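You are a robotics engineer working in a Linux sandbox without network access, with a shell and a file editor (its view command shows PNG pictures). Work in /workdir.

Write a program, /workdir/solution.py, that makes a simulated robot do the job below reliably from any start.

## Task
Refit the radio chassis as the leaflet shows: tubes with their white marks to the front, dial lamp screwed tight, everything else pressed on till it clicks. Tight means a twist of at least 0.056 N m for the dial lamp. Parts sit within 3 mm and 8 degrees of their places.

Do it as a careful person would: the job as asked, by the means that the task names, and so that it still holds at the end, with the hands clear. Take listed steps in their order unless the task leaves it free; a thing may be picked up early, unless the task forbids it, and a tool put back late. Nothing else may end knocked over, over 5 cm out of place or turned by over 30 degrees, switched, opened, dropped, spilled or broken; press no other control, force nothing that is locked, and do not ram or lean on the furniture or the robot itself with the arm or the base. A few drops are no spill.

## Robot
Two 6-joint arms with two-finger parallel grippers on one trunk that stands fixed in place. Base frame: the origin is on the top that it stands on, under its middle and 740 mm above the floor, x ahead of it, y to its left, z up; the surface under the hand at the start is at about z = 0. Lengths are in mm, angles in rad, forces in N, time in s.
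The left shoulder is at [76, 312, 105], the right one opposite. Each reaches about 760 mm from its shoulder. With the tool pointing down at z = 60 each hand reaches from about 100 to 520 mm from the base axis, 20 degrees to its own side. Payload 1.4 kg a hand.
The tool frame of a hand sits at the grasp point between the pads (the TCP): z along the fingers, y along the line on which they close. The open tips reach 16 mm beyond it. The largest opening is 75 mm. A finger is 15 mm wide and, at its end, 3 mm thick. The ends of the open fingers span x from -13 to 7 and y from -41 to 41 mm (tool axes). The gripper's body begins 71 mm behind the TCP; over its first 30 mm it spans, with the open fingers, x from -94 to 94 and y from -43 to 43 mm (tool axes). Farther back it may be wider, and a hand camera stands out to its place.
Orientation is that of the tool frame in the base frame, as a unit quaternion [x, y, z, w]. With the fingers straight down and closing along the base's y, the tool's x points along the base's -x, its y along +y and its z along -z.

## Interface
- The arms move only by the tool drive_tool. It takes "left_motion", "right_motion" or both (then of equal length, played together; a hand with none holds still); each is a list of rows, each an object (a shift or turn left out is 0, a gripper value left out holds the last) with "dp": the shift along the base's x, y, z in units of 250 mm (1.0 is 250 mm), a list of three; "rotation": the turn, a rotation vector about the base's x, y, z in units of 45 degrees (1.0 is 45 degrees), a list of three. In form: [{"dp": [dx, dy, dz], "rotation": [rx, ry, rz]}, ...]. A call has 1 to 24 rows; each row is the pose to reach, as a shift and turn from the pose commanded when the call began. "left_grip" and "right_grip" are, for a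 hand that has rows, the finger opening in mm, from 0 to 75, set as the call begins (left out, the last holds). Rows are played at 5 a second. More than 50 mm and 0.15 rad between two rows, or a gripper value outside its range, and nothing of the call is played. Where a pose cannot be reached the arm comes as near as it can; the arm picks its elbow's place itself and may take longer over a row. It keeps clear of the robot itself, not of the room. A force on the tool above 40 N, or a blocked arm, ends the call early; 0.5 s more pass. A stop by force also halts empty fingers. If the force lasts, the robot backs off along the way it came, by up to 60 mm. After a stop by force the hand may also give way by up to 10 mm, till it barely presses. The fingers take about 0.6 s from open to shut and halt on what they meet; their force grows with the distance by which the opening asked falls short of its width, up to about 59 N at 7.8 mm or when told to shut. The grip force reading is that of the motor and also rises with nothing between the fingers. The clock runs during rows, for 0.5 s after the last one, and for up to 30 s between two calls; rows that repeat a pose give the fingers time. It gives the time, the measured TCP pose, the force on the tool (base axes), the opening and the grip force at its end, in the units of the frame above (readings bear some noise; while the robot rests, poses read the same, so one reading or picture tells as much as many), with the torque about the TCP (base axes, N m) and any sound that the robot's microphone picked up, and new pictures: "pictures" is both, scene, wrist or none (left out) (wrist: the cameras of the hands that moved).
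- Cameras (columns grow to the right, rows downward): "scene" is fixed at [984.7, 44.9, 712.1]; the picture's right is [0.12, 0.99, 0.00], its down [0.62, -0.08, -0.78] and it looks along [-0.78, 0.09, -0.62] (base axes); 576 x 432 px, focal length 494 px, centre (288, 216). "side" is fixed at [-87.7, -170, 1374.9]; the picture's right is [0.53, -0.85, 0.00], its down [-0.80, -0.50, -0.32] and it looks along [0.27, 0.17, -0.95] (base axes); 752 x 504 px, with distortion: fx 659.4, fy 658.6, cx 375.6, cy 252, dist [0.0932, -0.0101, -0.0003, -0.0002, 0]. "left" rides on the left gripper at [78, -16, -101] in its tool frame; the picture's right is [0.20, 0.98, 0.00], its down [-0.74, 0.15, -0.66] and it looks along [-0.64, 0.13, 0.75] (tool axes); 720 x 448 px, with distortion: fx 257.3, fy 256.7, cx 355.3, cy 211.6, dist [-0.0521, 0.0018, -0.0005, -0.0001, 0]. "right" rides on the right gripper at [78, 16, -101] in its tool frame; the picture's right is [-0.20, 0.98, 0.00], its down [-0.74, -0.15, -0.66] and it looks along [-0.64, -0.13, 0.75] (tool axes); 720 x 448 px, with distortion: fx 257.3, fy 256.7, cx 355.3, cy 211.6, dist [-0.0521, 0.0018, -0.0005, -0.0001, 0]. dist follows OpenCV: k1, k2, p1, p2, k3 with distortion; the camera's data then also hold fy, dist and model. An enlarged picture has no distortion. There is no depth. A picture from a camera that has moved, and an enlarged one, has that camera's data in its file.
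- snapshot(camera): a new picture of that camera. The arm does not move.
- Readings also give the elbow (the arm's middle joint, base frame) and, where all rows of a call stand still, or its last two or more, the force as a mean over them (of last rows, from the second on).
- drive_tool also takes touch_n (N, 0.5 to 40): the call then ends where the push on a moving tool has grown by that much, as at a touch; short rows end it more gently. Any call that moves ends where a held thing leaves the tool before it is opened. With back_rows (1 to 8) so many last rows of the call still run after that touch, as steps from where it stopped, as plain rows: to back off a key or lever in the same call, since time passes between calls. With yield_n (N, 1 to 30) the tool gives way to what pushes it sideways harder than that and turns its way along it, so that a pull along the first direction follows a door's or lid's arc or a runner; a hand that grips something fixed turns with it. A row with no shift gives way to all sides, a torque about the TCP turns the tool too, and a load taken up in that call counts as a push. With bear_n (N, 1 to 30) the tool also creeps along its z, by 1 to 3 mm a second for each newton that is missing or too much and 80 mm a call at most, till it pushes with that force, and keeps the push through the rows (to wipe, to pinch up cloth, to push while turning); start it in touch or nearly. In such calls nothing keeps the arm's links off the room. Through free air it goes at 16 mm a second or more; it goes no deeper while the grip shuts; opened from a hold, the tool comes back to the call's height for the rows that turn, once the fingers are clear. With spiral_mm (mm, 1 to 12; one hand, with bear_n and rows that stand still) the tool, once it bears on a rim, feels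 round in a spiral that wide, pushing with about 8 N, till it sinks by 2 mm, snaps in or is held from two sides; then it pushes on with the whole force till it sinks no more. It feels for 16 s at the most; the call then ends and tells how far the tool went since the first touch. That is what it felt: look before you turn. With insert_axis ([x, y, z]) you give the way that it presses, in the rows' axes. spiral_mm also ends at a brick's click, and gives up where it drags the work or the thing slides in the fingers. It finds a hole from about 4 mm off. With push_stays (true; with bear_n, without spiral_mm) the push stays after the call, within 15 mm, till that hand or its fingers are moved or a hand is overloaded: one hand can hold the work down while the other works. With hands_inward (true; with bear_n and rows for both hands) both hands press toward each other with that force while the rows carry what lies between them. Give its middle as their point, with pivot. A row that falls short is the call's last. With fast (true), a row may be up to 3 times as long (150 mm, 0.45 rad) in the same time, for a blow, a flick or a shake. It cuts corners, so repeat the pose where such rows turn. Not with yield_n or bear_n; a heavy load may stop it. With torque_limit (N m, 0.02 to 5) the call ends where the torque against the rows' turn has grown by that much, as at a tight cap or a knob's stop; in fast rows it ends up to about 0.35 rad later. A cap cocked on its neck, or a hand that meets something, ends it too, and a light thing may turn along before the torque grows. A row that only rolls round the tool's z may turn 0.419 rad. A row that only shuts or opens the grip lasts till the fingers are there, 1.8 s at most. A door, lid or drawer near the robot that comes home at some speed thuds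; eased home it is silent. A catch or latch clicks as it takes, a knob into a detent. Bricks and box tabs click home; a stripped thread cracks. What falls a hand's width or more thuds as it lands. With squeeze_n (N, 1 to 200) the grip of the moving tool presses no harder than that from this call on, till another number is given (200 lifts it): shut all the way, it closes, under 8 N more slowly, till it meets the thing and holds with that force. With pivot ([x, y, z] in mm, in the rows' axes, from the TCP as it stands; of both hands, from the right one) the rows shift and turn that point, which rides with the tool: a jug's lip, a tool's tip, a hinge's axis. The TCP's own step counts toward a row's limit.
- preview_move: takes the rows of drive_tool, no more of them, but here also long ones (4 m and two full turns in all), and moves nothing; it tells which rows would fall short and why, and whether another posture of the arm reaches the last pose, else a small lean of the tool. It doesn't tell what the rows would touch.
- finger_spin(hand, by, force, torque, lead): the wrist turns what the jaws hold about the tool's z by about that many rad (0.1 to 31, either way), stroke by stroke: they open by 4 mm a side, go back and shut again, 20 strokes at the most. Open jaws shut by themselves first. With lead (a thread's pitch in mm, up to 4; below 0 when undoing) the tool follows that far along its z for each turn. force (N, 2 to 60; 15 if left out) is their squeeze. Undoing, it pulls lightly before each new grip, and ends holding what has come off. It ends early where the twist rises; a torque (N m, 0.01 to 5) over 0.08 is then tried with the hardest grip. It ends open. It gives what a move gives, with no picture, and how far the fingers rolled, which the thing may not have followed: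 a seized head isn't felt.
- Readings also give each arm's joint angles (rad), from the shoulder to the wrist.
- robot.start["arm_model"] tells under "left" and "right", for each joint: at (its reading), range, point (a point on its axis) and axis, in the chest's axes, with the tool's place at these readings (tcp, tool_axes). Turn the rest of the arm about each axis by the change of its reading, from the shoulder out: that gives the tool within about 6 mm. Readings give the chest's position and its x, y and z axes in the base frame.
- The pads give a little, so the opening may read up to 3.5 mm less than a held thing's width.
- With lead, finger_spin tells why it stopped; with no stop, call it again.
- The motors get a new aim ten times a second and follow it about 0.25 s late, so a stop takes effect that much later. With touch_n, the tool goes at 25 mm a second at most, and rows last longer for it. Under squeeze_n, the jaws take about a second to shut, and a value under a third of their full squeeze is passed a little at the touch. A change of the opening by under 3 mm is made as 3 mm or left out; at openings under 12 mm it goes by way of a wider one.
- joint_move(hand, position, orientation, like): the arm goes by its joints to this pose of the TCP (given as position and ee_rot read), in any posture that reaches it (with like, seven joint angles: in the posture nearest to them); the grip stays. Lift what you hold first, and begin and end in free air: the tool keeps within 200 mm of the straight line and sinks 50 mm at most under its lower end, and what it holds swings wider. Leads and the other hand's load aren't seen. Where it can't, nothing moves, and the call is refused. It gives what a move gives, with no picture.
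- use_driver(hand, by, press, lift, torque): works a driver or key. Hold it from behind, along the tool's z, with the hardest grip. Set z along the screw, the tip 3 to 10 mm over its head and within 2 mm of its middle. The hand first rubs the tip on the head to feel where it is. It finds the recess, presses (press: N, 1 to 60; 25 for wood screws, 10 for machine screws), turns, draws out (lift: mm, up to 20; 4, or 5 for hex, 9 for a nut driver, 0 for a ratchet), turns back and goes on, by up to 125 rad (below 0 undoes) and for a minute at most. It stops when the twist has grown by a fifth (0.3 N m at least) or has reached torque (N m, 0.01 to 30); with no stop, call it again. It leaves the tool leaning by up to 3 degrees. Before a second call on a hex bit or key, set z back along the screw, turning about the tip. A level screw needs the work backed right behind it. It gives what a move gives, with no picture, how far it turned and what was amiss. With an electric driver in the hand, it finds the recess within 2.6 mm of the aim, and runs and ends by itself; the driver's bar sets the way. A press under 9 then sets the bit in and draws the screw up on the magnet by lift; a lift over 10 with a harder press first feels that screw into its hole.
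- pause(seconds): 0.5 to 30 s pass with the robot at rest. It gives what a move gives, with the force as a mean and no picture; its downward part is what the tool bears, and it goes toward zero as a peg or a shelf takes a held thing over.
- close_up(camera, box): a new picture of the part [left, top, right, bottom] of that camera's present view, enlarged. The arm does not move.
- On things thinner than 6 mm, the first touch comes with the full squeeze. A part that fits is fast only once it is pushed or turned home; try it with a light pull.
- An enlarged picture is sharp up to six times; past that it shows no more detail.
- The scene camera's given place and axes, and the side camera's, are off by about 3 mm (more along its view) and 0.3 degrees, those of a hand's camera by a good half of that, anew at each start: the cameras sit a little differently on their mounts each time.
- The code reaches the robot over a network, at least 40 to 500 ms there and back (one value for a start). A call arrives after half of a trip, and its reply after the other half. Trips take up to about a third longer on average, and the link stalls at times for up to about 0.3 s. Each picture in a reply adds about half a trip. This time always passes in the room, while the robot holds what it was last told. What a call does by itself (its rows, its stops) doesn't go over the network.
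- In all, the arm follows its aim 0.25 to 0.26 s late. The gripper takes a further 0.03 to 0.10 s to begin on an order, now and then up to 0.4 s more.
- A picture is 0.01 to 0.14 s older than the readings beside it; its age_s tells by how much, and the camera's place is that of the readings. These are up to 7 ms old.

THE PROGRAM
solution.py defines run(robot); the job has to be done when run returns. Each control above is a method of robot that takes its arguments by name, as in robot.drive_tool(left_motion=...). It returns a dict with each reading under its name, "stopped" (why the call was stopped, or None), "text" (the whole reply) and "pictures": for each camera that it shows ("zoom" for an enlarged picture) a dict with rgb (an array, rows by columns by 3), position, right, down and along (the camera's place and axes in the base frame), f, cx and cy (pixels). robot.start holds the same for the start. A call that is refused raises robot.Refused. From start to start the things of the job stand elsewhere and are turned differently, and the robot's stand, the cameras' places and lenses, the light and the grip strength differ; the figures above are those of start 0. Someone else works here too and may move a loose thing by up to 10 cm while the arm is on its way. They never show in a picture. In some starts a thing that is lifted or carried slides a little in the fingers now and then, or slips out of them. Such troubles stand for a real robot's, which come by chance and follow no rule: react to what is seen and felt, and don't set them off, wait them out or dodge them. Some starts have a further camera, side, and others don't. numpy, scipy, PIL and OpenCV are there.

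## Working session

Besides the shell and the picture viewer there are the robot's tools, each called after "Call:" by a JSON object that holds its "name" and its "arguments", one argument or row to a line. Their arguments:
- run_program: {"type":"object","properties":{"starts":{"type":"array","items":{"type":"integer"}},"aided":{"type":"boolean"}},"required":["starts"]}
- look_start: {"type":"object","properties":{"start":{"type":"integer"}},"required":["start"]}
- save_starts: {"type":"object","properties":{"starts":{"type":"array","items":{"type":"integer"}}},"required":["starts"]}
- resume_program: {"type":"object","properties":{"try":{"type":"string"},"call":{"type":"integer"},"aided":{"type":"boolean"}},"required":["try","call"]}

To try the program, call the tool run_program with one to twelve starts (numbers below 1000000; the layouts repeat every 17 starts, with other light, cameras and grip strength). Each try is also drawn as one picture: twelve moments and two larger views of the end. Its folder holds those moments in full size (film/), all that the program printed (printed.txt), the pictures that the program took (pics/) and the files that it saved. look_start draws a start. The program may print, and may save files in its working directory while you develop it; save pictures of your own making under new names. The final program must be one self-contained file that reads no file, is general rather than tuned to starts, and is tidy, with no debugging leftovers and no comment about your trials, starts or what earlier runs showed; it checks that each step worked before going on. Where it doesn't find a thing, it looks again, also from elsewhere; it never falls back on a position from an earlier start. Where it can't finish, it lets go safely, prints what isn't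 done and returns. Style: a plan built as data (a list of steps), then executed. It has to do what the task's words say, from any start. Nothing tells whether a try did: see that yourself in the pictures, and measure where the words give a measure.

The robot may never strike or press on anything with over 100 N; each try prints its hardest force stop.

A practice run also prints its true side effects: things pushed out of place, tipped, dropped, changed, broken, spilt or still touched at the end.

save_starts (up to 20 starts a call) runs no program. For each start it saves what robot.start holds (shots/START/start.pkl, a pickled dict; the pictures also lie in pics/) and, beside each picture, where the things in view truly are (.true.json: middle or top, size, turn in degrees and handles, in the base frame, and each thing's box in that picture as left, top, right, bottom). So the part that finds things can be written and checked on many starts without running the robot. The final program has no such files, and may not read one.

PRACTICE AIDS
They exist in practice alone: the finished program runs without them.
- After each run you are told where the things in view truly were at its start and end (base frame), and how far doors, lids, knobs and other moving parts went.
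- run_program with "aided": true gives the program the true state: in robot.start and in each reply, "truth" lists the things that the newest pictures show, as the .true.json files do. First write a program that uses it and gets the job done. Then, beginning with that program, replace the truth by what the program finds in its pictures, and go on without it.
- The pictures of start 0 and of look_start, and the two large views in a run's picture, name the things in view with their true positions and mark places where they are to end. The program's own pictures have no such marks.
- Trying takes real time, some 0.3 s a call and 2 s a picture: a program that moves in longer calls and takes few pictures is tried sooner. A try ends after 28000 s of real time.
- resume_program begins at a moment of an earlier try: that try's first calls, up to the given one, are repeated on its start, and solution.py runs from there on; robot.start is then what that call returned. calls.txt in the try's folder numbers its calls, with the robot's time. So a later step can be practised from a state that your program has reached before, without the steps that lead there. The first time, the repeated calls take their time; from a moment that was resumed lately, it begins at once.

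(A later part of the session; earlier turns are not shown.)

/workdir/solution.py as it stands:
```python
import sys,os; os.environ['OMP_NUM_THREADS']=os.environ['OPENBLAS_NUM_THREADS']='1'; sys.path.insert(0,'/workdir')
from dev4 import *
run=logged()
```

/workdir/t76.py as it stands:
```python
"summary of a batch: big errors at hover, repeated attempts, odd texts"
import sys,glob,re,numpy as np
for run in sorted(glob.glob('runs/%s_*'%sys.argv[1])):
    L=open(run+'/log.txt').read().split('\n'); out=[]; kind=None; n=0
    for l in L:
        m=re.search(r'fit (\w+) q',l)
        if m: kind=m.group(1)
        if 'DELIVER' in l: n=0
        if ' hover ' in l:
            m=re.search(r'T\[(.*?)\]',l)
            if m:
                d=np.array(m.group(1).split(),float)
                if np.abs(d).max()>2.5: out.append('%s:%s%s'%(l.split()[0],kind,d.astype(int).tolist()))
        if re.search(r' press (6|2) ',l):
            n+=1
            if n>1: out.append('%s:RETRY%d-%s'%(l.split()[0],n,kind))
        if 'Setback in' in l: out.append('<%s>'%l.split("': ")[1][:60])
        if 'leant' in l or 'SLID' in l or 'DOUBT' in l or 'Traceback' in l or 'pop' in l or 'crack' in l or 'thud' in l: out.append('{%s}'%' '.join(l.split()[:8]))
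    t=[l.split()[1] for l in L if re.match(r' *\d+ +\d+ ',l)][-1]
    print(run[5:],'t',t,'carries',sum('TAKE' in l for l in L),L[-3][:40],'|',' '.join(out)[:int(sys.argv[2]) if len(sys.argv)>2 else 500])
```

Call:
{"name": "run_program", "arguments": {
  "starts": [3009,3010,3012,3014,3016,3017,3018,3019,3020,3022,3024,3025],
  "aided": true
}}

```text
start 3009: the program ran to its end; ended at 1582 s after 815 calls; force stops 0; side effects: none; picture: runs/031_start3009/film.png
truly, at the start (base frame, mm): radio chassis middle [328.0, 129.0, 57.0], turned -86.0 degrees; large glass tube middle [382.0, 497.0, 67.0], turned -88.0 degrees; small glass tube middle [385.0, 432.0, 53.0], turned -68.0 degrees; small glass tube middle [387.0, 368.0, 53.0], turned -103.0 degrees; black metal tube middle [307.0, 495.0, 44.0], turned -113.0 degrees; black metal tube middle [310.0, 430.0, 44.0], turned -78.0 degrees; silver tube shield middle [202.0, -103.0, 28.0], turned 85.0 degrees; silver tube shield middle [403.0, -254.0, 29.0], turned 79.0 degrees; copper coil cover middle [506.0, 66.0, 18.0], turned 6.0 degrees; copper coil cover middle [357.0, -179.0, 27.0], turned -25.0 degrees; cream knob middle [421.0, -144.0, 19.0], turned -178.0 degrees; cream knob middle [186.0, -289.0, 13.0], turned 97.0 degrees; cream knob middle [235.0, -230.0, 19.0], turned 77.0 degrees; dial lamp middle [266.0, 408.0, 17.0], turned 30.0 degrees; brown felt board middle [321.0, 125.0, 13.0], turned -88.0 degrees; radio leaflet middle [617.0, 8.0, 133.0], turned -93.0 degrees
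truly, at the end (base frame, mm): radio chassis middle [328.0, 129.0, 57.0], turned -86.0 degrees; large glass tube middle [380.0, 205.0, 105.0], turned -86.0 degrees; small glass tube middle [384.0, 145.0, 91.0], turned -86.0 degrees; small glass tube middle [328.0, 4.0, 92.0], turned -86.0 degrees; black metal tube middle [392.0, 36.0, 82.0], turned -86.0 degrees; black metal tube middle [293.0, 267.0, 82.0], turned -86.0 degrees; silver tube shield middle [329.0, 4.0, 94.0], turned 124.0 degrees; silver tube shield middle [385.0, 145.0, 94.0], turned -73.0 degrees; copper coil cover middle [397.0, -18.0, 80.0], turned -101.0 degrees; copper coil cover middle [389.0, 89.0, 80.0], turned -57.0 degrees; cream knob middle [258.0, 119.0, 75.0], turned 113.0 degrees; cream knob middle [263.0, 49.0, 75.0], turned -124.0 degrees; cream knob middle [253.0, 189.0, 75.0], turned 38.0 degrees; dial lamp middle [310.0, 213.0, 75.0], turned -179.0 degrees; brown felt board middle [321.0, 125.0, 13.0], turned -88.0 degrees
1 setbacks | The radio is refitted. | real 2989 cpu 230

start 3010: the program ran to its end; ended at 1340 s after 772 calls; force stops 0; side effects: none; picture: runs/031_start3010/film.png
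truly, at the start (base frame, mm): radio chassis middle [359.0, 127.0, 57.0], turned -89.0 degrees; large glass tube middle [418.0, 498.0, 67.0], turned -89.0 degrees; small glass tube middle [419.0, 433.0, 53.0], turned -69.0 degrees; small glass tube middle [420.0, 368.0, 53.0], turned -104.0 degrees; black metal tube middle [343.0, 497.0, 44.0], turned -114.0 degrees; black metal tube middle [344.0, 432.0, 44.0], turned -79.0 degrees; silver tube shield middle [474.0, -249.0, 28.0], turned 48.0 degrees; silver tube shield middle [350.0, -278.0, 29.0], turned 50.0 degrees; copper coil cover middle [229.0, 16.0, 27.0], turned -76.0 degrees; copper coil cover middle [339.0, -117.0, 27.0], turned 103.0 degrees; cream knob middle [432.0, -181.0, 19.0], turned 109.0 degrees; cream knob middle [263.0, -214.0, 19.0], turned 42.0 degrees; cream knob middle [122.0, -188.0, 10.0], turned 159.0 degrees; dial lamp middle [269.0, 406.0, 33.0], turned -89.0 degrees; brown felt board middle [347.0, 127.0, 13.0], turned -89.0 degrees; radio leaflet middle [608.0, 92.0, 133.0], turned -88.0 degrees
truly, at the end (base frame, mm): radio chassis middle [359.0, 128.0, 57.0], turned -89.0 degrees; large glass tube middle [416.0, 200.0, 105.0], turned -89.0 degrees; small glass tube middle [416.0, 140.0, 91.0], turned -89.0 degrees; small glass tube middle [352.0, 3.0, 91.0], turned -89.0 degrees; black metal tube middle [418.0, 30.0, 82.0], turned -89.0 degrees; black metal tube middle [333.0, 267.0, 82.0], turned -89.0 degrees; silver tube shield middle [417.0, 140.0, 94.0], turned -177.0 degrees; silver tube shield middle [352.0, 3.0, 94.0], turned -179.0 degrees; copper coil cover middle [419.0, -24.0, 80.0], turned 101.0 degrees; copper coil cover middle [418.0, 84.0, 80.0], turned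 124.0 degrees; cream knob middle [289.0, 122.0, 75.0], turned -146.0 degrees; cream knob middle [288.0, 192.0, 75.0], turned 27.0 degrees; cream knob middle [290.0, 52.0, 75.0], turned -135.0 degrees; dial lamp middle [346.0, 212.0, 75.0], turned 93.0 degrees; brown felt board middle [347.0, 127.0, 13.0], turned -89.0 degrees
0 setbacks | The radio is refitted. | real 2584 cpu 170

start 3012: the program ran to its end; ended at 1296 s after 709 calls; force stops 0; side effects: none; picture: runs/031_start3012/film.png
truly, at the start (base frame, mm): radio chassis middle [352.0, 130.0, 57.0], turned -90.0 degrees; large glass tube middle [415.0, 500.0, 67.0], turned -90.0 degrees; small glass tube middle [415.0, 435.0, 53.0], turned -70.0 degrees; small glass tube middle [415.0, 370.0, 53.0], turned -105.0 degrees; black metal tube middle [340.0, 500.0, 44.0], turned -115.0 degrees; black metal tube middle [340.0, 435.0, 44.0], turned -80.0 degrees; silver tube shield middle [346.0, -98.0, 29.0], turned -1.0 degrees; silver tube shield middle [598.0, -127.0, 20.0], turned -177.0 degrees; copper coil cover middle [398.0, -268.0, 27.0], turned -45.0 degrees; copper coil cover middle [296.0, -213.0, 27.0], turned -39.0 degrees; cream knob middle [200.0, -98.0, 16.0], turned -153.0 degrees; cream knob middle [259.0, -278.0, 19.0], turned 46.0 degrees; cream knob middle [215.0, -200.0, 19.0], turned -133.0 degrees; dial lamp middle [265.0, 410.0, 33.0], turned -90.0 degrees; brown felt board middle [340.0, 130.0, 13.0], turned -90.0 degrees
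truly, at the end (base frame, mm): radio chassis middle [352.0, 130.0, 57.0], turned -90.0 degrees; large glass tube middle [410.0, 202.0, 105.0], turned -90.0 degrees; small glass tube middle [410.0, 142.0, 91.0], turned -90.0 degrees; small glass tube middle [344.0, 5.0, 91.0], turned -90.0 degrees; black metal tube middle [410.0, 32.0, 82.0], turned -90.0 degrees; black metal tube middle [328.0, 270.0, 82.0], turned -90.0 degrees; silver tube shield middle [344.0, 5.0, 94.0], turned -180.0 degrees; silver tube shield middle [410.0, 142.0, 94.0], turned -115.0 degrees; copper coil cover middle [410.0, 86.0, 80.0], turned 154.0 degrees; copper coil cover middle [410.0, -22.0, 80.0], turned -84.0 degrees; cream knob middle [282.0, 195.0, 75.0], turned 22.0 degrees; cream knob middle [282.0, 125.0, 75.0], turned 151.0 degrees; cream knob middle [282.0, 55.0, 75.0], turned -44.0 degrees; dial lamp middle [340.0, 215.0, 75.0], turned -90.0 degrees
1 setbacks | The radio is refitted. | real 2438 cpu 145

start 3014: the program ran to its end; ended at 1304 s after 651 calls; force stops 0; side effects: none; picture: runs/031_start3014/film.png
truly, at the start (base frame, mm): radio chassis middle [354.0, 40.0, 57.0], turned -93.0 degrees; large glass tube middle [436.0, 407.0, 67.0], turned -93.0 degrees; small glass tube middle [433.0, 342.0, 53.0], turned -73.0 degrees; small glass tube middle [429.0, 277.0, 53.0], turned -108.0 degrees; black metal tube middle [361.0, 410.0, 44.0], turned -118.0 degrees; black metal tube middle [358.0, 346.0, 44.0], turned -83.0 degrees; silver tube shield middle [443.0, -264.0, 29.0], turned -167.0 degrees; silver tube shield middle [438.0, -348.0, 28.0], turned -115.0 degrees; copper coil cover middle [331.0, -340.0, 27.0], turned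 -164.0 degrees; copper coil cover middle [336.0, -208.0, 27.0], turned 143.0 degrees; cream knob middle [231.0, -178.0, 19.0], turned -126.0 degrees; cream knob middle [217.0, -257.0, 19.0], turned -159.0 degrees; cream knob middle [205.0, -380.0, 17.0], turned 153.0 degrees; dial lamp middle [282.0, 324.0, 33.0], turned -93.0 degrees; brown felt board middle [342.0, 41.0, 13.0], turned -93.0 degrees; radio leaflet middle [621.0, 7.0, 133.0], turned -92.0 degrees
truly, at the end (base frame, mm): radio chassis middle [354.0, 40.0, 57.0], turned -93.0 degrees; large glass tube middle [415.0, 109.0, 105.0], turned -93.0 degrees; small glass tube middle [339.0, -84.0, 91.0], turned -93.0 degrees; small glass tube middle [412.0, 49.0, 91.0], turned -93.0 degrees; black metal tube middle [337.0, 181.0, 82.0], turned -93.0 degrees; black metal tube middle [406.0, -61.0, 82.0], turned -93.0 degrees; silver tube shield middle [413.0, 49.0, 94.0], turned -98.0 degrees; silver tube shield middle [340.0, -84.0, 94.0], turned -19.0 degrees; copper coil cover middle [404.0, -115.0, 80.0], turned -92.0 degrees; copper coil cover middle [410.0, -7.0, 80.0], turned 147.0 degrees; cream knob middle [280.0, -31.0, 75.0], turned -115.0 degrees; cream knob middle [284.0, 39.0, 75.0], turned 154.0 degrees; cream knob middle [288.0, 109.0, 75.0], turned -76.0 degrees; dial lamp middle [347.0, 126.0, 75.0], turned 102.0 degrees
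0 setbacks | The radio is refitted. | real 2490 cpu 124

start 3016: the program ran to its end; ended at 1387 s after 748 calls; force stops 0; side effects: none; picture: runs/031_start3016/film.png
truly, at the start (base frame, mm): radio chassis middle [355.0, 34.0, 57.0], turned -91.0 degrees; large glass tube middle [424.0, 402.0, 67.0], turned -91.0 degrees; small glass tube middle [423.0, 337.0, 53.0], turned -71.0 degrees; small glass tube middle [422.0, 272.0, 53.0], turned -106.0 degrees; black metal tube middle [349.0, 404.0, 44.0], turned -116.0 degrees; black metal tube middle [348.0, 339.0, 44.0], turned -81.0 degrees; silver tube shield middle [386.0, -379.0, 28.0], turned 2.0 degrees; silver tube shield middle [453.0, -299.0, 29.0], turned 50.0 degrees; copper coil cover middle [345.0, -209.0, 27.0], turned 113.0 degrees; copper coil cover middle [203.0, -396.0, 24.0], turned -138.0 degrees; cream knob middle [349.0, -307.0, 19.0], turned 101.0 degrees; cream knob middle [199.0, -263.0, 16.0], turned -11.0 degrees; cream knob middle [261.0, -330.0, 19.0], turned -91.0 degrees; dial lamp middle [273.0, 315.0, 33.0], turned -91.0 degrees; brown felt board middle [343.0, 34.0, 13.0], turned -91.0 degrees; radio leaflet middle [620.0, -21.0, 133.0], turned -91.0 degrees
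truly, at the end (base frame, mm): radio chassis middle [355.0, 34.0, 57.0], turned -91.0 degrees; large glass tube middle [415.0, 104.0, 105.0], turned -91.0 degrees; small glass tube middle [412.0, 45.0, 91.0], turned -91.0 degrees; small glass tube middle [344.0, -91.0, 91.0], turned -91.0 degrees; black metal tube middle [334.0, 174.0, 82.0], turned -91.0 degrees; black metal tube middle [411.0, -65.0, 82.0], turned -91.0 degrees; silver tube shield middle [345.0, -91.0, 94.0], turned 0.0 degrees; silver tube shield middle [413.0, 45.0, 94.0], turned -119.0 degrees; copper coil cover middle [410.0, -119.0, 80.0], turned 124.0 degrees; copper coil cover middle [412.0, -11.0, 80.0], turned -26.0 degrees; cream knob middle [285.0, 30.0, 75.0], turned 146.0 degrees; cream knob middle [284.0, -40.0, 75.0], turned -19.0 degrees; cream knob middle [286.0, 100.0, 75.0], turned -71.0 degrees; dial lamp middle [345.0, 119.0, 75.0], turned -61.0 degrees
1 setbacks | The radio is refitted. | real 2610 cpu 227

start 3017: the program ran to its end; ended at 1696 s after 860 calls; force stops 0; side effects: none; picture: runs/031_start3017/film.png
truly, at the start (base frame, mm): radio chassis middle [352.0, -70.0, 57.0], turned -90.0 degrees; large glass tube middle [415.0, 300.0, 67.0], turned -90.0 degrees; small glass tube middle [415.0, 235.0, 53.0], turned -70.0 degrees; small glass tube middle [415.0, 170.0, 53.0], turned -105.0 degrees; black metal tube middle [340.0, 300.0, 44.0], turned -115.0 degrees; black metal tube middle [340.0, 235.0, 44.0], turned -80.0 degrees; silver tube shield middle [605.0, -403.0, 20.0], turned 24.0 degrees; silver tube shield middle [219.0, -242.0, 29.0], turned 27.0 degrees; copper coil cover middle [308.0, -511.0, 18.0], turned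 -81.0 degrees; copper coil cover middle [461.0, -322.0, 27.0], turned 23.0 degrees; cream knob middle [281.0, -290.0, 19.0], turned 38.0 degrees; cream knob middle [202.0, -389.0, 16.0], turned 110.0 degrees; cream knob middle [130.0, -437.0, 10.0], turned 0.0 degrees; dial lamp middle [265.0, 210.0, 33.0], turned -90.0 degrees; brown felt board middle [340.0, -70.0, 13.0], turned -90.0 degrees; radio leaflet middle [608.0, -23.0, 133.0], turned -88.0 degrees
truly, at the end (base frame, mm): radio chassis middle [352.0, -70.0, 57.0], turned -90.0 degrees; large glass tube middle [410.0, 2.0, 105.0], turned -90.0 degrees; small glass tube middle [410.0, -58.0, 91.0], turned -90.0 degrees; small glass tube middle [343.0, -195.0, 91.0], turned -90.0 degrees; black metal tube middle [328.0, 70.0, 82.0], turned -90.0 degrees; black metal tube middle [409.0, -168.0, 82.0], turned -90.0 degrees; silver tube shield middle [410.0, -58.0, 94.0], turned 90.0 degrees; silver tube shield middle [344.0, -195.0, 94.0], turned 122.0 degrees; copper coil cover middle [410.0, -114.0, 80.0], turned -133.0 degrees; copper coil cover middle [410.0, -222.0, 80.0], turned -124.0 degrees; cream knob middle [282.0, -5.0, 75.0], turned 68.0 degrees; cream knob middle [282.0, -75.0, 75.0], turned -69.0 degrees; cream knob middle [282.0, -145.0, 75.0], turned -12.0 degrees; dial lamp middle [340.0, 15.0, 75.0], turned -135.0 degrees
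2 setbacks | The radio is refitted. | real 2982 cpu 291

start 3018: the program ran to its end; ended at 1284 s after 704 calls; force stops 0; side effects: none; picture: runs/031_start3018/film.png
truly, at the start (base frame, mm): radio chassis middle [350.0, 102.0, 57.0], turned -90.0 degrees; large glass tube middle [411.0, 473.0, 67.0], turned -90.0 degrees; small glass tube middle [411.0, 408.0, 53.0], turned -70.0 degrees; small glass tube middle [412.0, 343.0, 53.0], turned -105.0 degrees; black metal tube middle [336.0, 472.0, 44.0], turned -115.0 degrees; black metal tube middle [336.0, 407.0, 44.0], turned -80.0 degrees; silver tube shield middle [211.0, 64.0, 29.0], turned -97.0 degrees; silver tube shield middle [457.0, -126.0, 29.0], turned 175.0 degrees; copper coil cover middle [403.0, -150.0, 27.0], turned 3.0 degrees; copper coil cover middle [418.0, -297.0, 27.0], turned 25.0 degrees; cream knob middle [286.0, -213.0, 19.0], turned 30.0 degrees; cream knob middle [254.0, -313.0, 19.0], turned 77.0 degrees; cream knob middle [202.0, -229.0, 17.0], turned 39.0 degrees; dial lamp middle [262.0, 382.0, 33.0], turned -90.0 degrees; brown felt board middle [338.0, 102.0, 13.0], turned -90.0 degrees
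truly, at the end (base frame, mm): radio chassis middle [350.0, 103.0, 57.0], turned -90.0 degrees; large glass tube middle [407.0, 175.0, 105.0], turned -90.0 degrees; small glass tube middle [407.0, 115.0, 91.0], turned -90.0 degrees; small glass tube middle [342.0, -23.0, 91.0], turned -90.0 degrees; black metal tube middle [408.0, 5.0, 82.0], turned -90.0 degrees; black metal tube middle [325.0, 242.0, 82.0], turned -90.0 degrees; silver tube shield middle [408.0, 115.0, 94.0], turned -125.0 degrees; silver tube shield middle [343.0, -22.0, 94.0], turned -28.0 degrees; copper coil cover middle [409.0, -49.0, 80.0], turned -78.0 degrees; copper coil cover middle [408.0, 59.0, 80.0], turned 153.0 degrees; cream knob middle [280.0, 97.0, 75.0], turned 30.0 degrees; cream knob middle [280.0, 167.0, 75.0], turned -162.0 degrees; cream knob middle [280.0, 27.0, 75.0], turned 124.0 degrees; dial lamp middle [338.0, 188.0, 75.0], turned 78.0 degrees; brown felt board middle [338.0, 102.0, 13.0], turned -90.0 degrees
0 setbacks | The radio is refitted. | real 2472 cpu 156

start 3019: the program ran to its end; ended at 1488 s after 698 calls; force stops 0; side effects: none; picture: runs/031_start3019/film.png
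truly, at the start (base frame, mm): radio chassis middle [357.0, 151.0, 57.0], turned -90.0 degrees; large glass tube middle [421.0, 519.0, 67.0], turned -90.0 degrees; small glass tube middle [421.0, 454.0, 53.0], turned -70.0 degrees; small glass tube middle [421.0, 389.0, 53.0], turned -105.0 degrees; black metal tube middle [346.0, 519.0, 44.0], turned -115.0 degrees; black metal tube middle [346.0, 454.0, 44.0], turned -80.0 degrees; silver tube shield middle [473.0, -249.0, 28.0], turned -108.0 degrees; silver tube shield middle [278.0, -96.0, 29.0], turned -56.0 degrees; copper coil cover middle [214.0, -66.0, 27.0], turned -107.0 degrees; copper coil cover middle [368.0, -220.0, 27.0], turned 119.0 degrees; cream knob middle [203.0, 209.0, 15.0], turned 124.0 degrees; cream knob middle [135.0, -209.0, 10.0], turned 26.0 degrees; cream knob middle [243.0, -215.0, 19.0], turned -19.0 degrees; dial lamp middle [302.0, 436.0, 17.0], turned -158.0 degrees; brown felt board middle [345.0, 149.0, 13.0], turned -90.0 degrees; radio leaflet middle [611.0, 93.0, 133.0], turned -89.0 degrees
truly, at the end (base frame, mm): radio chassis middle [357.0, 151.0, 57.0], turned -90.0 degrees; large glass tube middle [415.0, 223.0, 105.0], turned -90.0 degrees; small glass tube middle [414.0, 163.0, 91.0], turned -90.0 degrees; small glass tube middle [349.0, 26.0, 91.0], turned -90.0 degrees; black metal tube middle [415.0, 53.0, 82.0], turned -90.0 degrees; black metal tube middle [332.0, 291.0, 82.0], turned -90.0 degrees; silver tube shield middle [350.0, 26.0, 94.0], turned -44.0 degrees; silver tube shield middle [415.0, 163.0, 94.0], turned -164.0 degrees; copper coil cover middle [416.0, -1.0, 80.0], turned -88.0 degrees; copper coil cover middle [416.0, 107.0, 80.0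], turned -18.0 degrees; cream knob middle [287.0, 216.0, 75.0], turned -51.0 degrees; cream knob middle [288.0, 76.0, 75.0], turned 34.0 degrees; cream knob middle [287.0, 146.0, 75.0], turned 72.0 degrees; dial lamp middle [345.0, 236.0, 75.0], turned -7.0 degrees; brown felt board middle [345.0, 149.0, 13.0], turned -90.0 degrees
0 setbacks | The radio is refitted. | real 2765 cpu 137

start 3020: the program ran to its end; ended at 1443 s after 823 calls; force stops 1, the hardest at 40 N; side effects: none; picture: runs/031_start3020/film.png
truly, at the start (base frame, mm): radio chassis middle [361.0, 100.0, 57.0], turned -90.0 degrees; large glass tube middle [421.0, 471.0, 67.0], turned -90.0 degrees; small glass tube middle [421.0, 406.0, 53.0], turned -70.0 degrees; small glass tube middle [422.0, 341.0, 53.0], turned -105.0 degrees; black metal tube middle [346.0, 470.0, 44.0], turned -115.0 degrees; black metal tube middle [346.0, 405.0, 44.0], turned -80.0 degrees; silver tube shield middle [475.0, -137.0, 28.0], turned 77.0 degrees; silver tube shield middle [265.0, -126.0, 29.0], turned 145.0 degrees; copper coil cover middle [428.0, -263.0, 27.0], turned 102.0 degrees; copper coil cover middle [221.0, 37.0, 27.0], turned 64.0 degrees; cream knob middle [351.0, -133.0, 19.0], turned -139.0 degrees; cream knob middle [149.0, -241.0, 10.0], turned -8.0 degrees; cream knob middle [118.0, -180.0, 10.0], turned 61.0 degrees; dial lamp middle [302.0, 360.0, 17.0], turned -142.0 degrees; brown felt board middle [349.0, 100.0, 13.0], turned -90.0 degrees; radio leaflet middle [613.0, 152.0, 133.0], turned -87.0 degrees
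truly, at the end (base frame, mm): radio chassis middle [361.0, 101.0, 57.0], turned -90.0 degrees; large glass tube middle [418.0, 173.0, 105.0], turned -90.0 degrees; small glass tube middle [418.0, 113.0, 91.0], turned -89.0 degrees; small glass tube middle [354.0, -24.0, 91.0], turned -90.0 degrees; black metal tube middle [419.0, 3.0, 82.0], turned -90.0 degrees; black metal tube middle [336.0, 241.0, 82.0], turned -90.0 degrees; silver tube shield middle [354.0, -24.0, 94.0], turned -128.0 degrees; silver tube shield middle [419.0, 113.0, 94.0], turned 156.0 degrees; copper coil cover middle [419.0, 57.0, 80.0], turned 66.0 degrees; copper coil cover middle [420.0, -51.0, 80.0], turned -80.0 degrees; cream knob middle [291.0, 95.0, 75.0], turned -154.0 degrees; cream knob middle [291.0, 25.0, 75.0], turned 173.0 degrees; cream knob middle [290.0, 165.0, 75.0], turned 76.0 degrees; dial lamp middle [348.0, 186.0, 75.0], turned 166.0 degrees
1 setbacks | The radio is refitted. | real 2585 cpu 195

start 3022: the program ran to its end; ended at 1111 s after 668 calls; force stops 0; side effects: none; picture: runs/031_start3022/film.png
truly, at the start (base frame, mm): radio chassis middle [352.0, 30.0, 57.0], turned -90.0 degrees; large glass tube middle [415.0, 400.0, 67.0], turned -90.0 degrees; small glass tube middle [415.0, 335.0, 53.0], turned -70.0 degrees; small glass tube middle [415.0, 270.0, 53.0], turned -105.0 degrees; black metal tube middle [340.0, 400.0, 44.0], turned -115.0 degrees; black metal tube middle [340.0, 335.0, 44.0], turned -80.0 degrees; silver tube shield middle [477.0, -192.0, 27.0], turned 52.0 degrees; silver tube shield middle [252.0, -400.0, 27.0], turned -139.0 degrees; copper coil cover middle [482.0, -262.0, 24.0], turned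 -28.0 degrees; copper coil cover middle [440.0, -367.0, 27.0], turned -2.0 degrees; cream knob middle [337.0, -213.0, 19.0], turned -174.0 degrees; cream knob middle [148.0, -248.0, 10.0], turned 149.0 degrees; cream knob middle [199.0, -336.0, 15.0], turned -128.0 degrees; dial lamp middle [265.0, 310.0, 33.0], turned -90.0 degrees; brown felt board middle [340.0, 30.0, 13.0], turned -90.0 degrees; radio leaflet middle [625.0, 20.0, 133.0], turned -89.0 degrees
truly, at the end (base frame, mm): radio chassis middle [352.0, 30.0, 57.0], turned -90.0 degrees; large glass tube middle [411.0, 102.0, 105.0], turned -90.0 degrees; small glass tube middle [410.0, 42.0, 91.0], turned -90.0 degrees; small glass tube middle [344.0, -95.0, 91.0], turned -90.0 degrees; black metal tube middle [328.0, 170.0, 82.0], turned -90.0 degrees; black metal tube middle [410.0, -68.0, 82.0], turned -90.0 degrees; silver tube shield middle [344.0, -95.0, 94.0], turned -107.0 degrees; silver tube shield middle [410.0, 42.0, 94.0], turned 90.0 degrees; copper coil cover middle [410.0, -14.0, 80.0], turned -62.0 degrees; copper coil cover middle [410.0, -122.0, 80.0], turned -75.0 degrees; cream knob middle [282.0, 95.0, 75.0], turned 143.0 degrees; cream knob middle [282.0, -45.0, 75.0], turned -52.0 degrees; cream knob middle [282.0, 25.0, 75.0], turned -10.0 degrees; dial lamp middle [340.0, 115.0, 75.0], turned -95.0 degrees
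1 setbacks | The radio is refitted. | real 2340 cpu 138

start 3024: the simulator could not run this start; take another

start 3025: the program ran to its end; ended at 1230 s after 721 calls; force stops 0; side effects: none; picture: runs/031_start3025/film.png
truly, at the start (base frame, mm): radio chassis middle [369.0, 42.0, 57.0], turned -90.0 degrees; large glass tube middle [431.0, 412.0, 67.0], turned -90.0 degrees; small glass tube middle [431.0, 347.0, 53.0], turned -70.0 degrees; small glass tube middle [431.0, 282.0, 53.0], turned -105.0 degrees; black metal tube middle [356.0, 412.0, 44.0], turned -115.0 degrees; black metal tube middle [356.0, 347.0, 44.0], turned -80.0 degrees; silver tube shield middle [422.0, -210.0, 29.0], turned 30.0 degrees; silver tube shield middle [452.0, -348.0, 29.0], turned 16.0 degrees; copper coil cover middle [344.0, -210.0, 27.0], turned -26.0 degrees; copper coil cover middle [260.0, -199.0, 27.0], turned 84.0 degrees; cream knob middle [384.0, -357.0, 19.0], turned 69.0 degrees; cream knob middle [148.0, -280.0, 10.0], turned -6.0 degrees; cream knob middle [203.0, -373.0, 10.0], turned 32.0 degrees; dial lamp middle [281.0, 322.0, 33.0], turned -90.0 degrees; brown felt board middle [357.0, 42.0, 13.0], turned -90.0 degrees; radio leaflet middle [612.0, -31.0, 133.0], turned -88.0 degrees
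truly, at the end (base frame, mm): radio chassis middle [369.0, 42.0, 57.0], turned -90.0 degrees; large glass tube middle [427.0, 114.0, 105.0], turned -90.0 degrees; small glass tube middle [426.0, 54.0, 91.0], turned -90.0 degrees; small glass tube middle [360.0, -83.0, 92.0], turned -90.0 degrees; black metal tube middle [344.0, 182.0, 82.0], turned -90.0 degrees; black metal tube middle [427.0, -56.0, 82.0], turned -90.0 degrees; silver tube shield middle [361.0, -83.0, 94.0], turned 119.0 degrees; silver tube shield middle [427.0, 54.0, 94.0], turned -180.0 degrees; copper coil cover middle [427.0, -110.0, 80.0], turned -44.0 degrees; copper coil cover middle [427.0, -2.0, 80.0], turned 68.0 degrees; cream knob middle [299.0, 37.0, 75.0], turned 144.0 degrees; cream knob middle [299.0, -33.0, 75.0], turned 173.0 degrees; cream knob middle [299.0, 107.0, 75.0], turned 152.0 degrees; dial lamp middle [357.0, 127.0, 75.0], turned 33.0 degrees
0 setbacks | The radio is refitted. | real 2408 cpu 154
```

```bash
cd /workdir && cp final_v1.py solution.py; python3 t76.py 031 700
```

```text
031_start3009 t 1576 carries 21 The radio is refitted. | <a pose was out of reach.>
031_start3010 t 1333 carries 19 The radio is refitted. | 572:RETRY2-shield {755 1314 SLID [4.8 0.6 6.1] [-0.3 2.2}
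031_start3012 t 1289 carries 17 The radio is refitted. | <stopped in row 12 (right hand): the held thing left the tool>
031_start3014 t 1299 carries 16 The radio is refitted. | 
031_start3016 t 1381 carries 19 The radio is refitted. | 80:cover[3, -2, 0] 395:RETRY2-large 453:cover[3, -2, -2] 574:shield[3, 0, 0] <the knob is not where it was.>
031_start3017 t 1691 carries 19 The radio is refitted. | 397:small[0, 1, -3] <no knob was found to take.> <no knob was found to take.>
031_start3018 t 1277 carries 18 The radio is refitted. | 641:knob[0, -3, 0]
031_start3019 t 1481 carries 17 The radio is refitted. | 
031_start3020 t 1432 carries 22 The radio is refitted. | <stopped in row 5 (left hand): the held thing left the tool; >
031_start3022 t 1101 carries 17 The radio is refitted. | 556:RETRY2-shield <a pose was out of reach.>
031_start3025 t 1221 carries 18 The radio is refitted. | 
```

```bash
cd /workdir; ls; wc -l src/*.py; cat fn.sh; ls runs 2>/dev/null | tail -30
```

```text
__pycache__
a.txt
b.txt
build.py
cal.pkl
col.pkl
core.py
cracksol.py
dev.py
dev2.py
dev3.py
dev4.py
devsol.py
devsol_last.py
dropsol.py
dropsol2.py
ed.py
final_v1.py
flipsol.py
fn.sh
lab.py
lying.pkl
m0.txt
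m1.txt
mar0.pkl
mar1.pkl
mont.py
near.pkl
p1.py
p2.py
p3.py
p4.py
p5.py
p6.py
p7.py
pics
refine.py
runs
sc_a.txt
sfit.pkl
shots
solution.py
src
src_ctx10a
src_ctx11a
src_ctx12a
src_ctx4
src_ctx5a
src_ctx6a
src_ctx7a
src_ctx8a
src_ctx9a
start0
t1.py
t10.py
t100.py
t101.py
t102.py
t103.py
t104.py
t105.py
t11.py
t12.py
t13.py
t2.py
t20.py
t21.py
t22.py
t3.py
t30.py
t31.py
t32.py
t32.txt
t33.py
t34.py
t35.py
t36.py
t37.py
t38.py
t39.py
t4.py
t40.py
t41.py
t42.py
t43.py
t44.py
t45.py
t46.py
t47.py
t48.py
t49.py
t5.py
t50.py
t51.py
t52.py
t53.py
t54.py
t55.py
t56.py
t57.py
t58.py
t59.py
t6.py
t60.py
t61.py
t62.py
t63.py
t64.py
t65.py
t66.py
t67.py
t68.py
t7.py
t70.py
t71.py
t72.py
t73.py
t74.py
t75.py
t76.py
t77.py
t78.py
t79.py
t8.py
t80.py
t81.py
t82.py
t83.py
t84.py
t85.py
t86.py
t87.py
t88.py
t89.py
t9.py
t90.py
t91.py
t92.py
t93.py
t94.py
t95.py
t96.py
t97.py
t98.py
t99.py
takes.pkl
truth.py
v
vis.py
worlds
x1.txt
x2.txt
zfit.pkl
    17 src/00_head.py
    93 src/10_geometry.py
   143 src/20_shapes.py
   139 src/25_things.py
   180 src/30_vision.py
   196 src/40_arm.py
   211 src/50_motion.py
   111 src/60_world.py
   203 src/62_search.py
    34 src/63_locate.py
   233 src/65_plan.py
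   120 src/70_sight.py
   122 src/75_scout.py
   314 src/80_job.py
    50 src/90_plan.py
  2166 total
f () 
{ 
    grep -vE "^ *[0-9]+ +[0-9]+ +(look)" runs/${B:-025}_start$1/log.txt | awk -v a=$2 -v b=$3 '/^ *[0-9]+ +[0-9]+ /{n=$1} n>=a && n<=b' | grep -vE "${4:-zzzz}" | cut -c1-${5:-170}
}
028_start146
029_start2006
029_start2007
029_start2009
029_start2010
029_start2011
029_start2013
029_start2015
029_start2016
029_start2017
029_start2018
029_start2020
029_start2022
030_start2024
030_start2025
030_start2027
030_start2029
030_start2031
030_start2038
031_start3009
031_start3010
031_start3012
031_start3014
031_start3016
031_start3017
031_start3018
031_start3019
031_start3020
031_start3022
031_start3025
```

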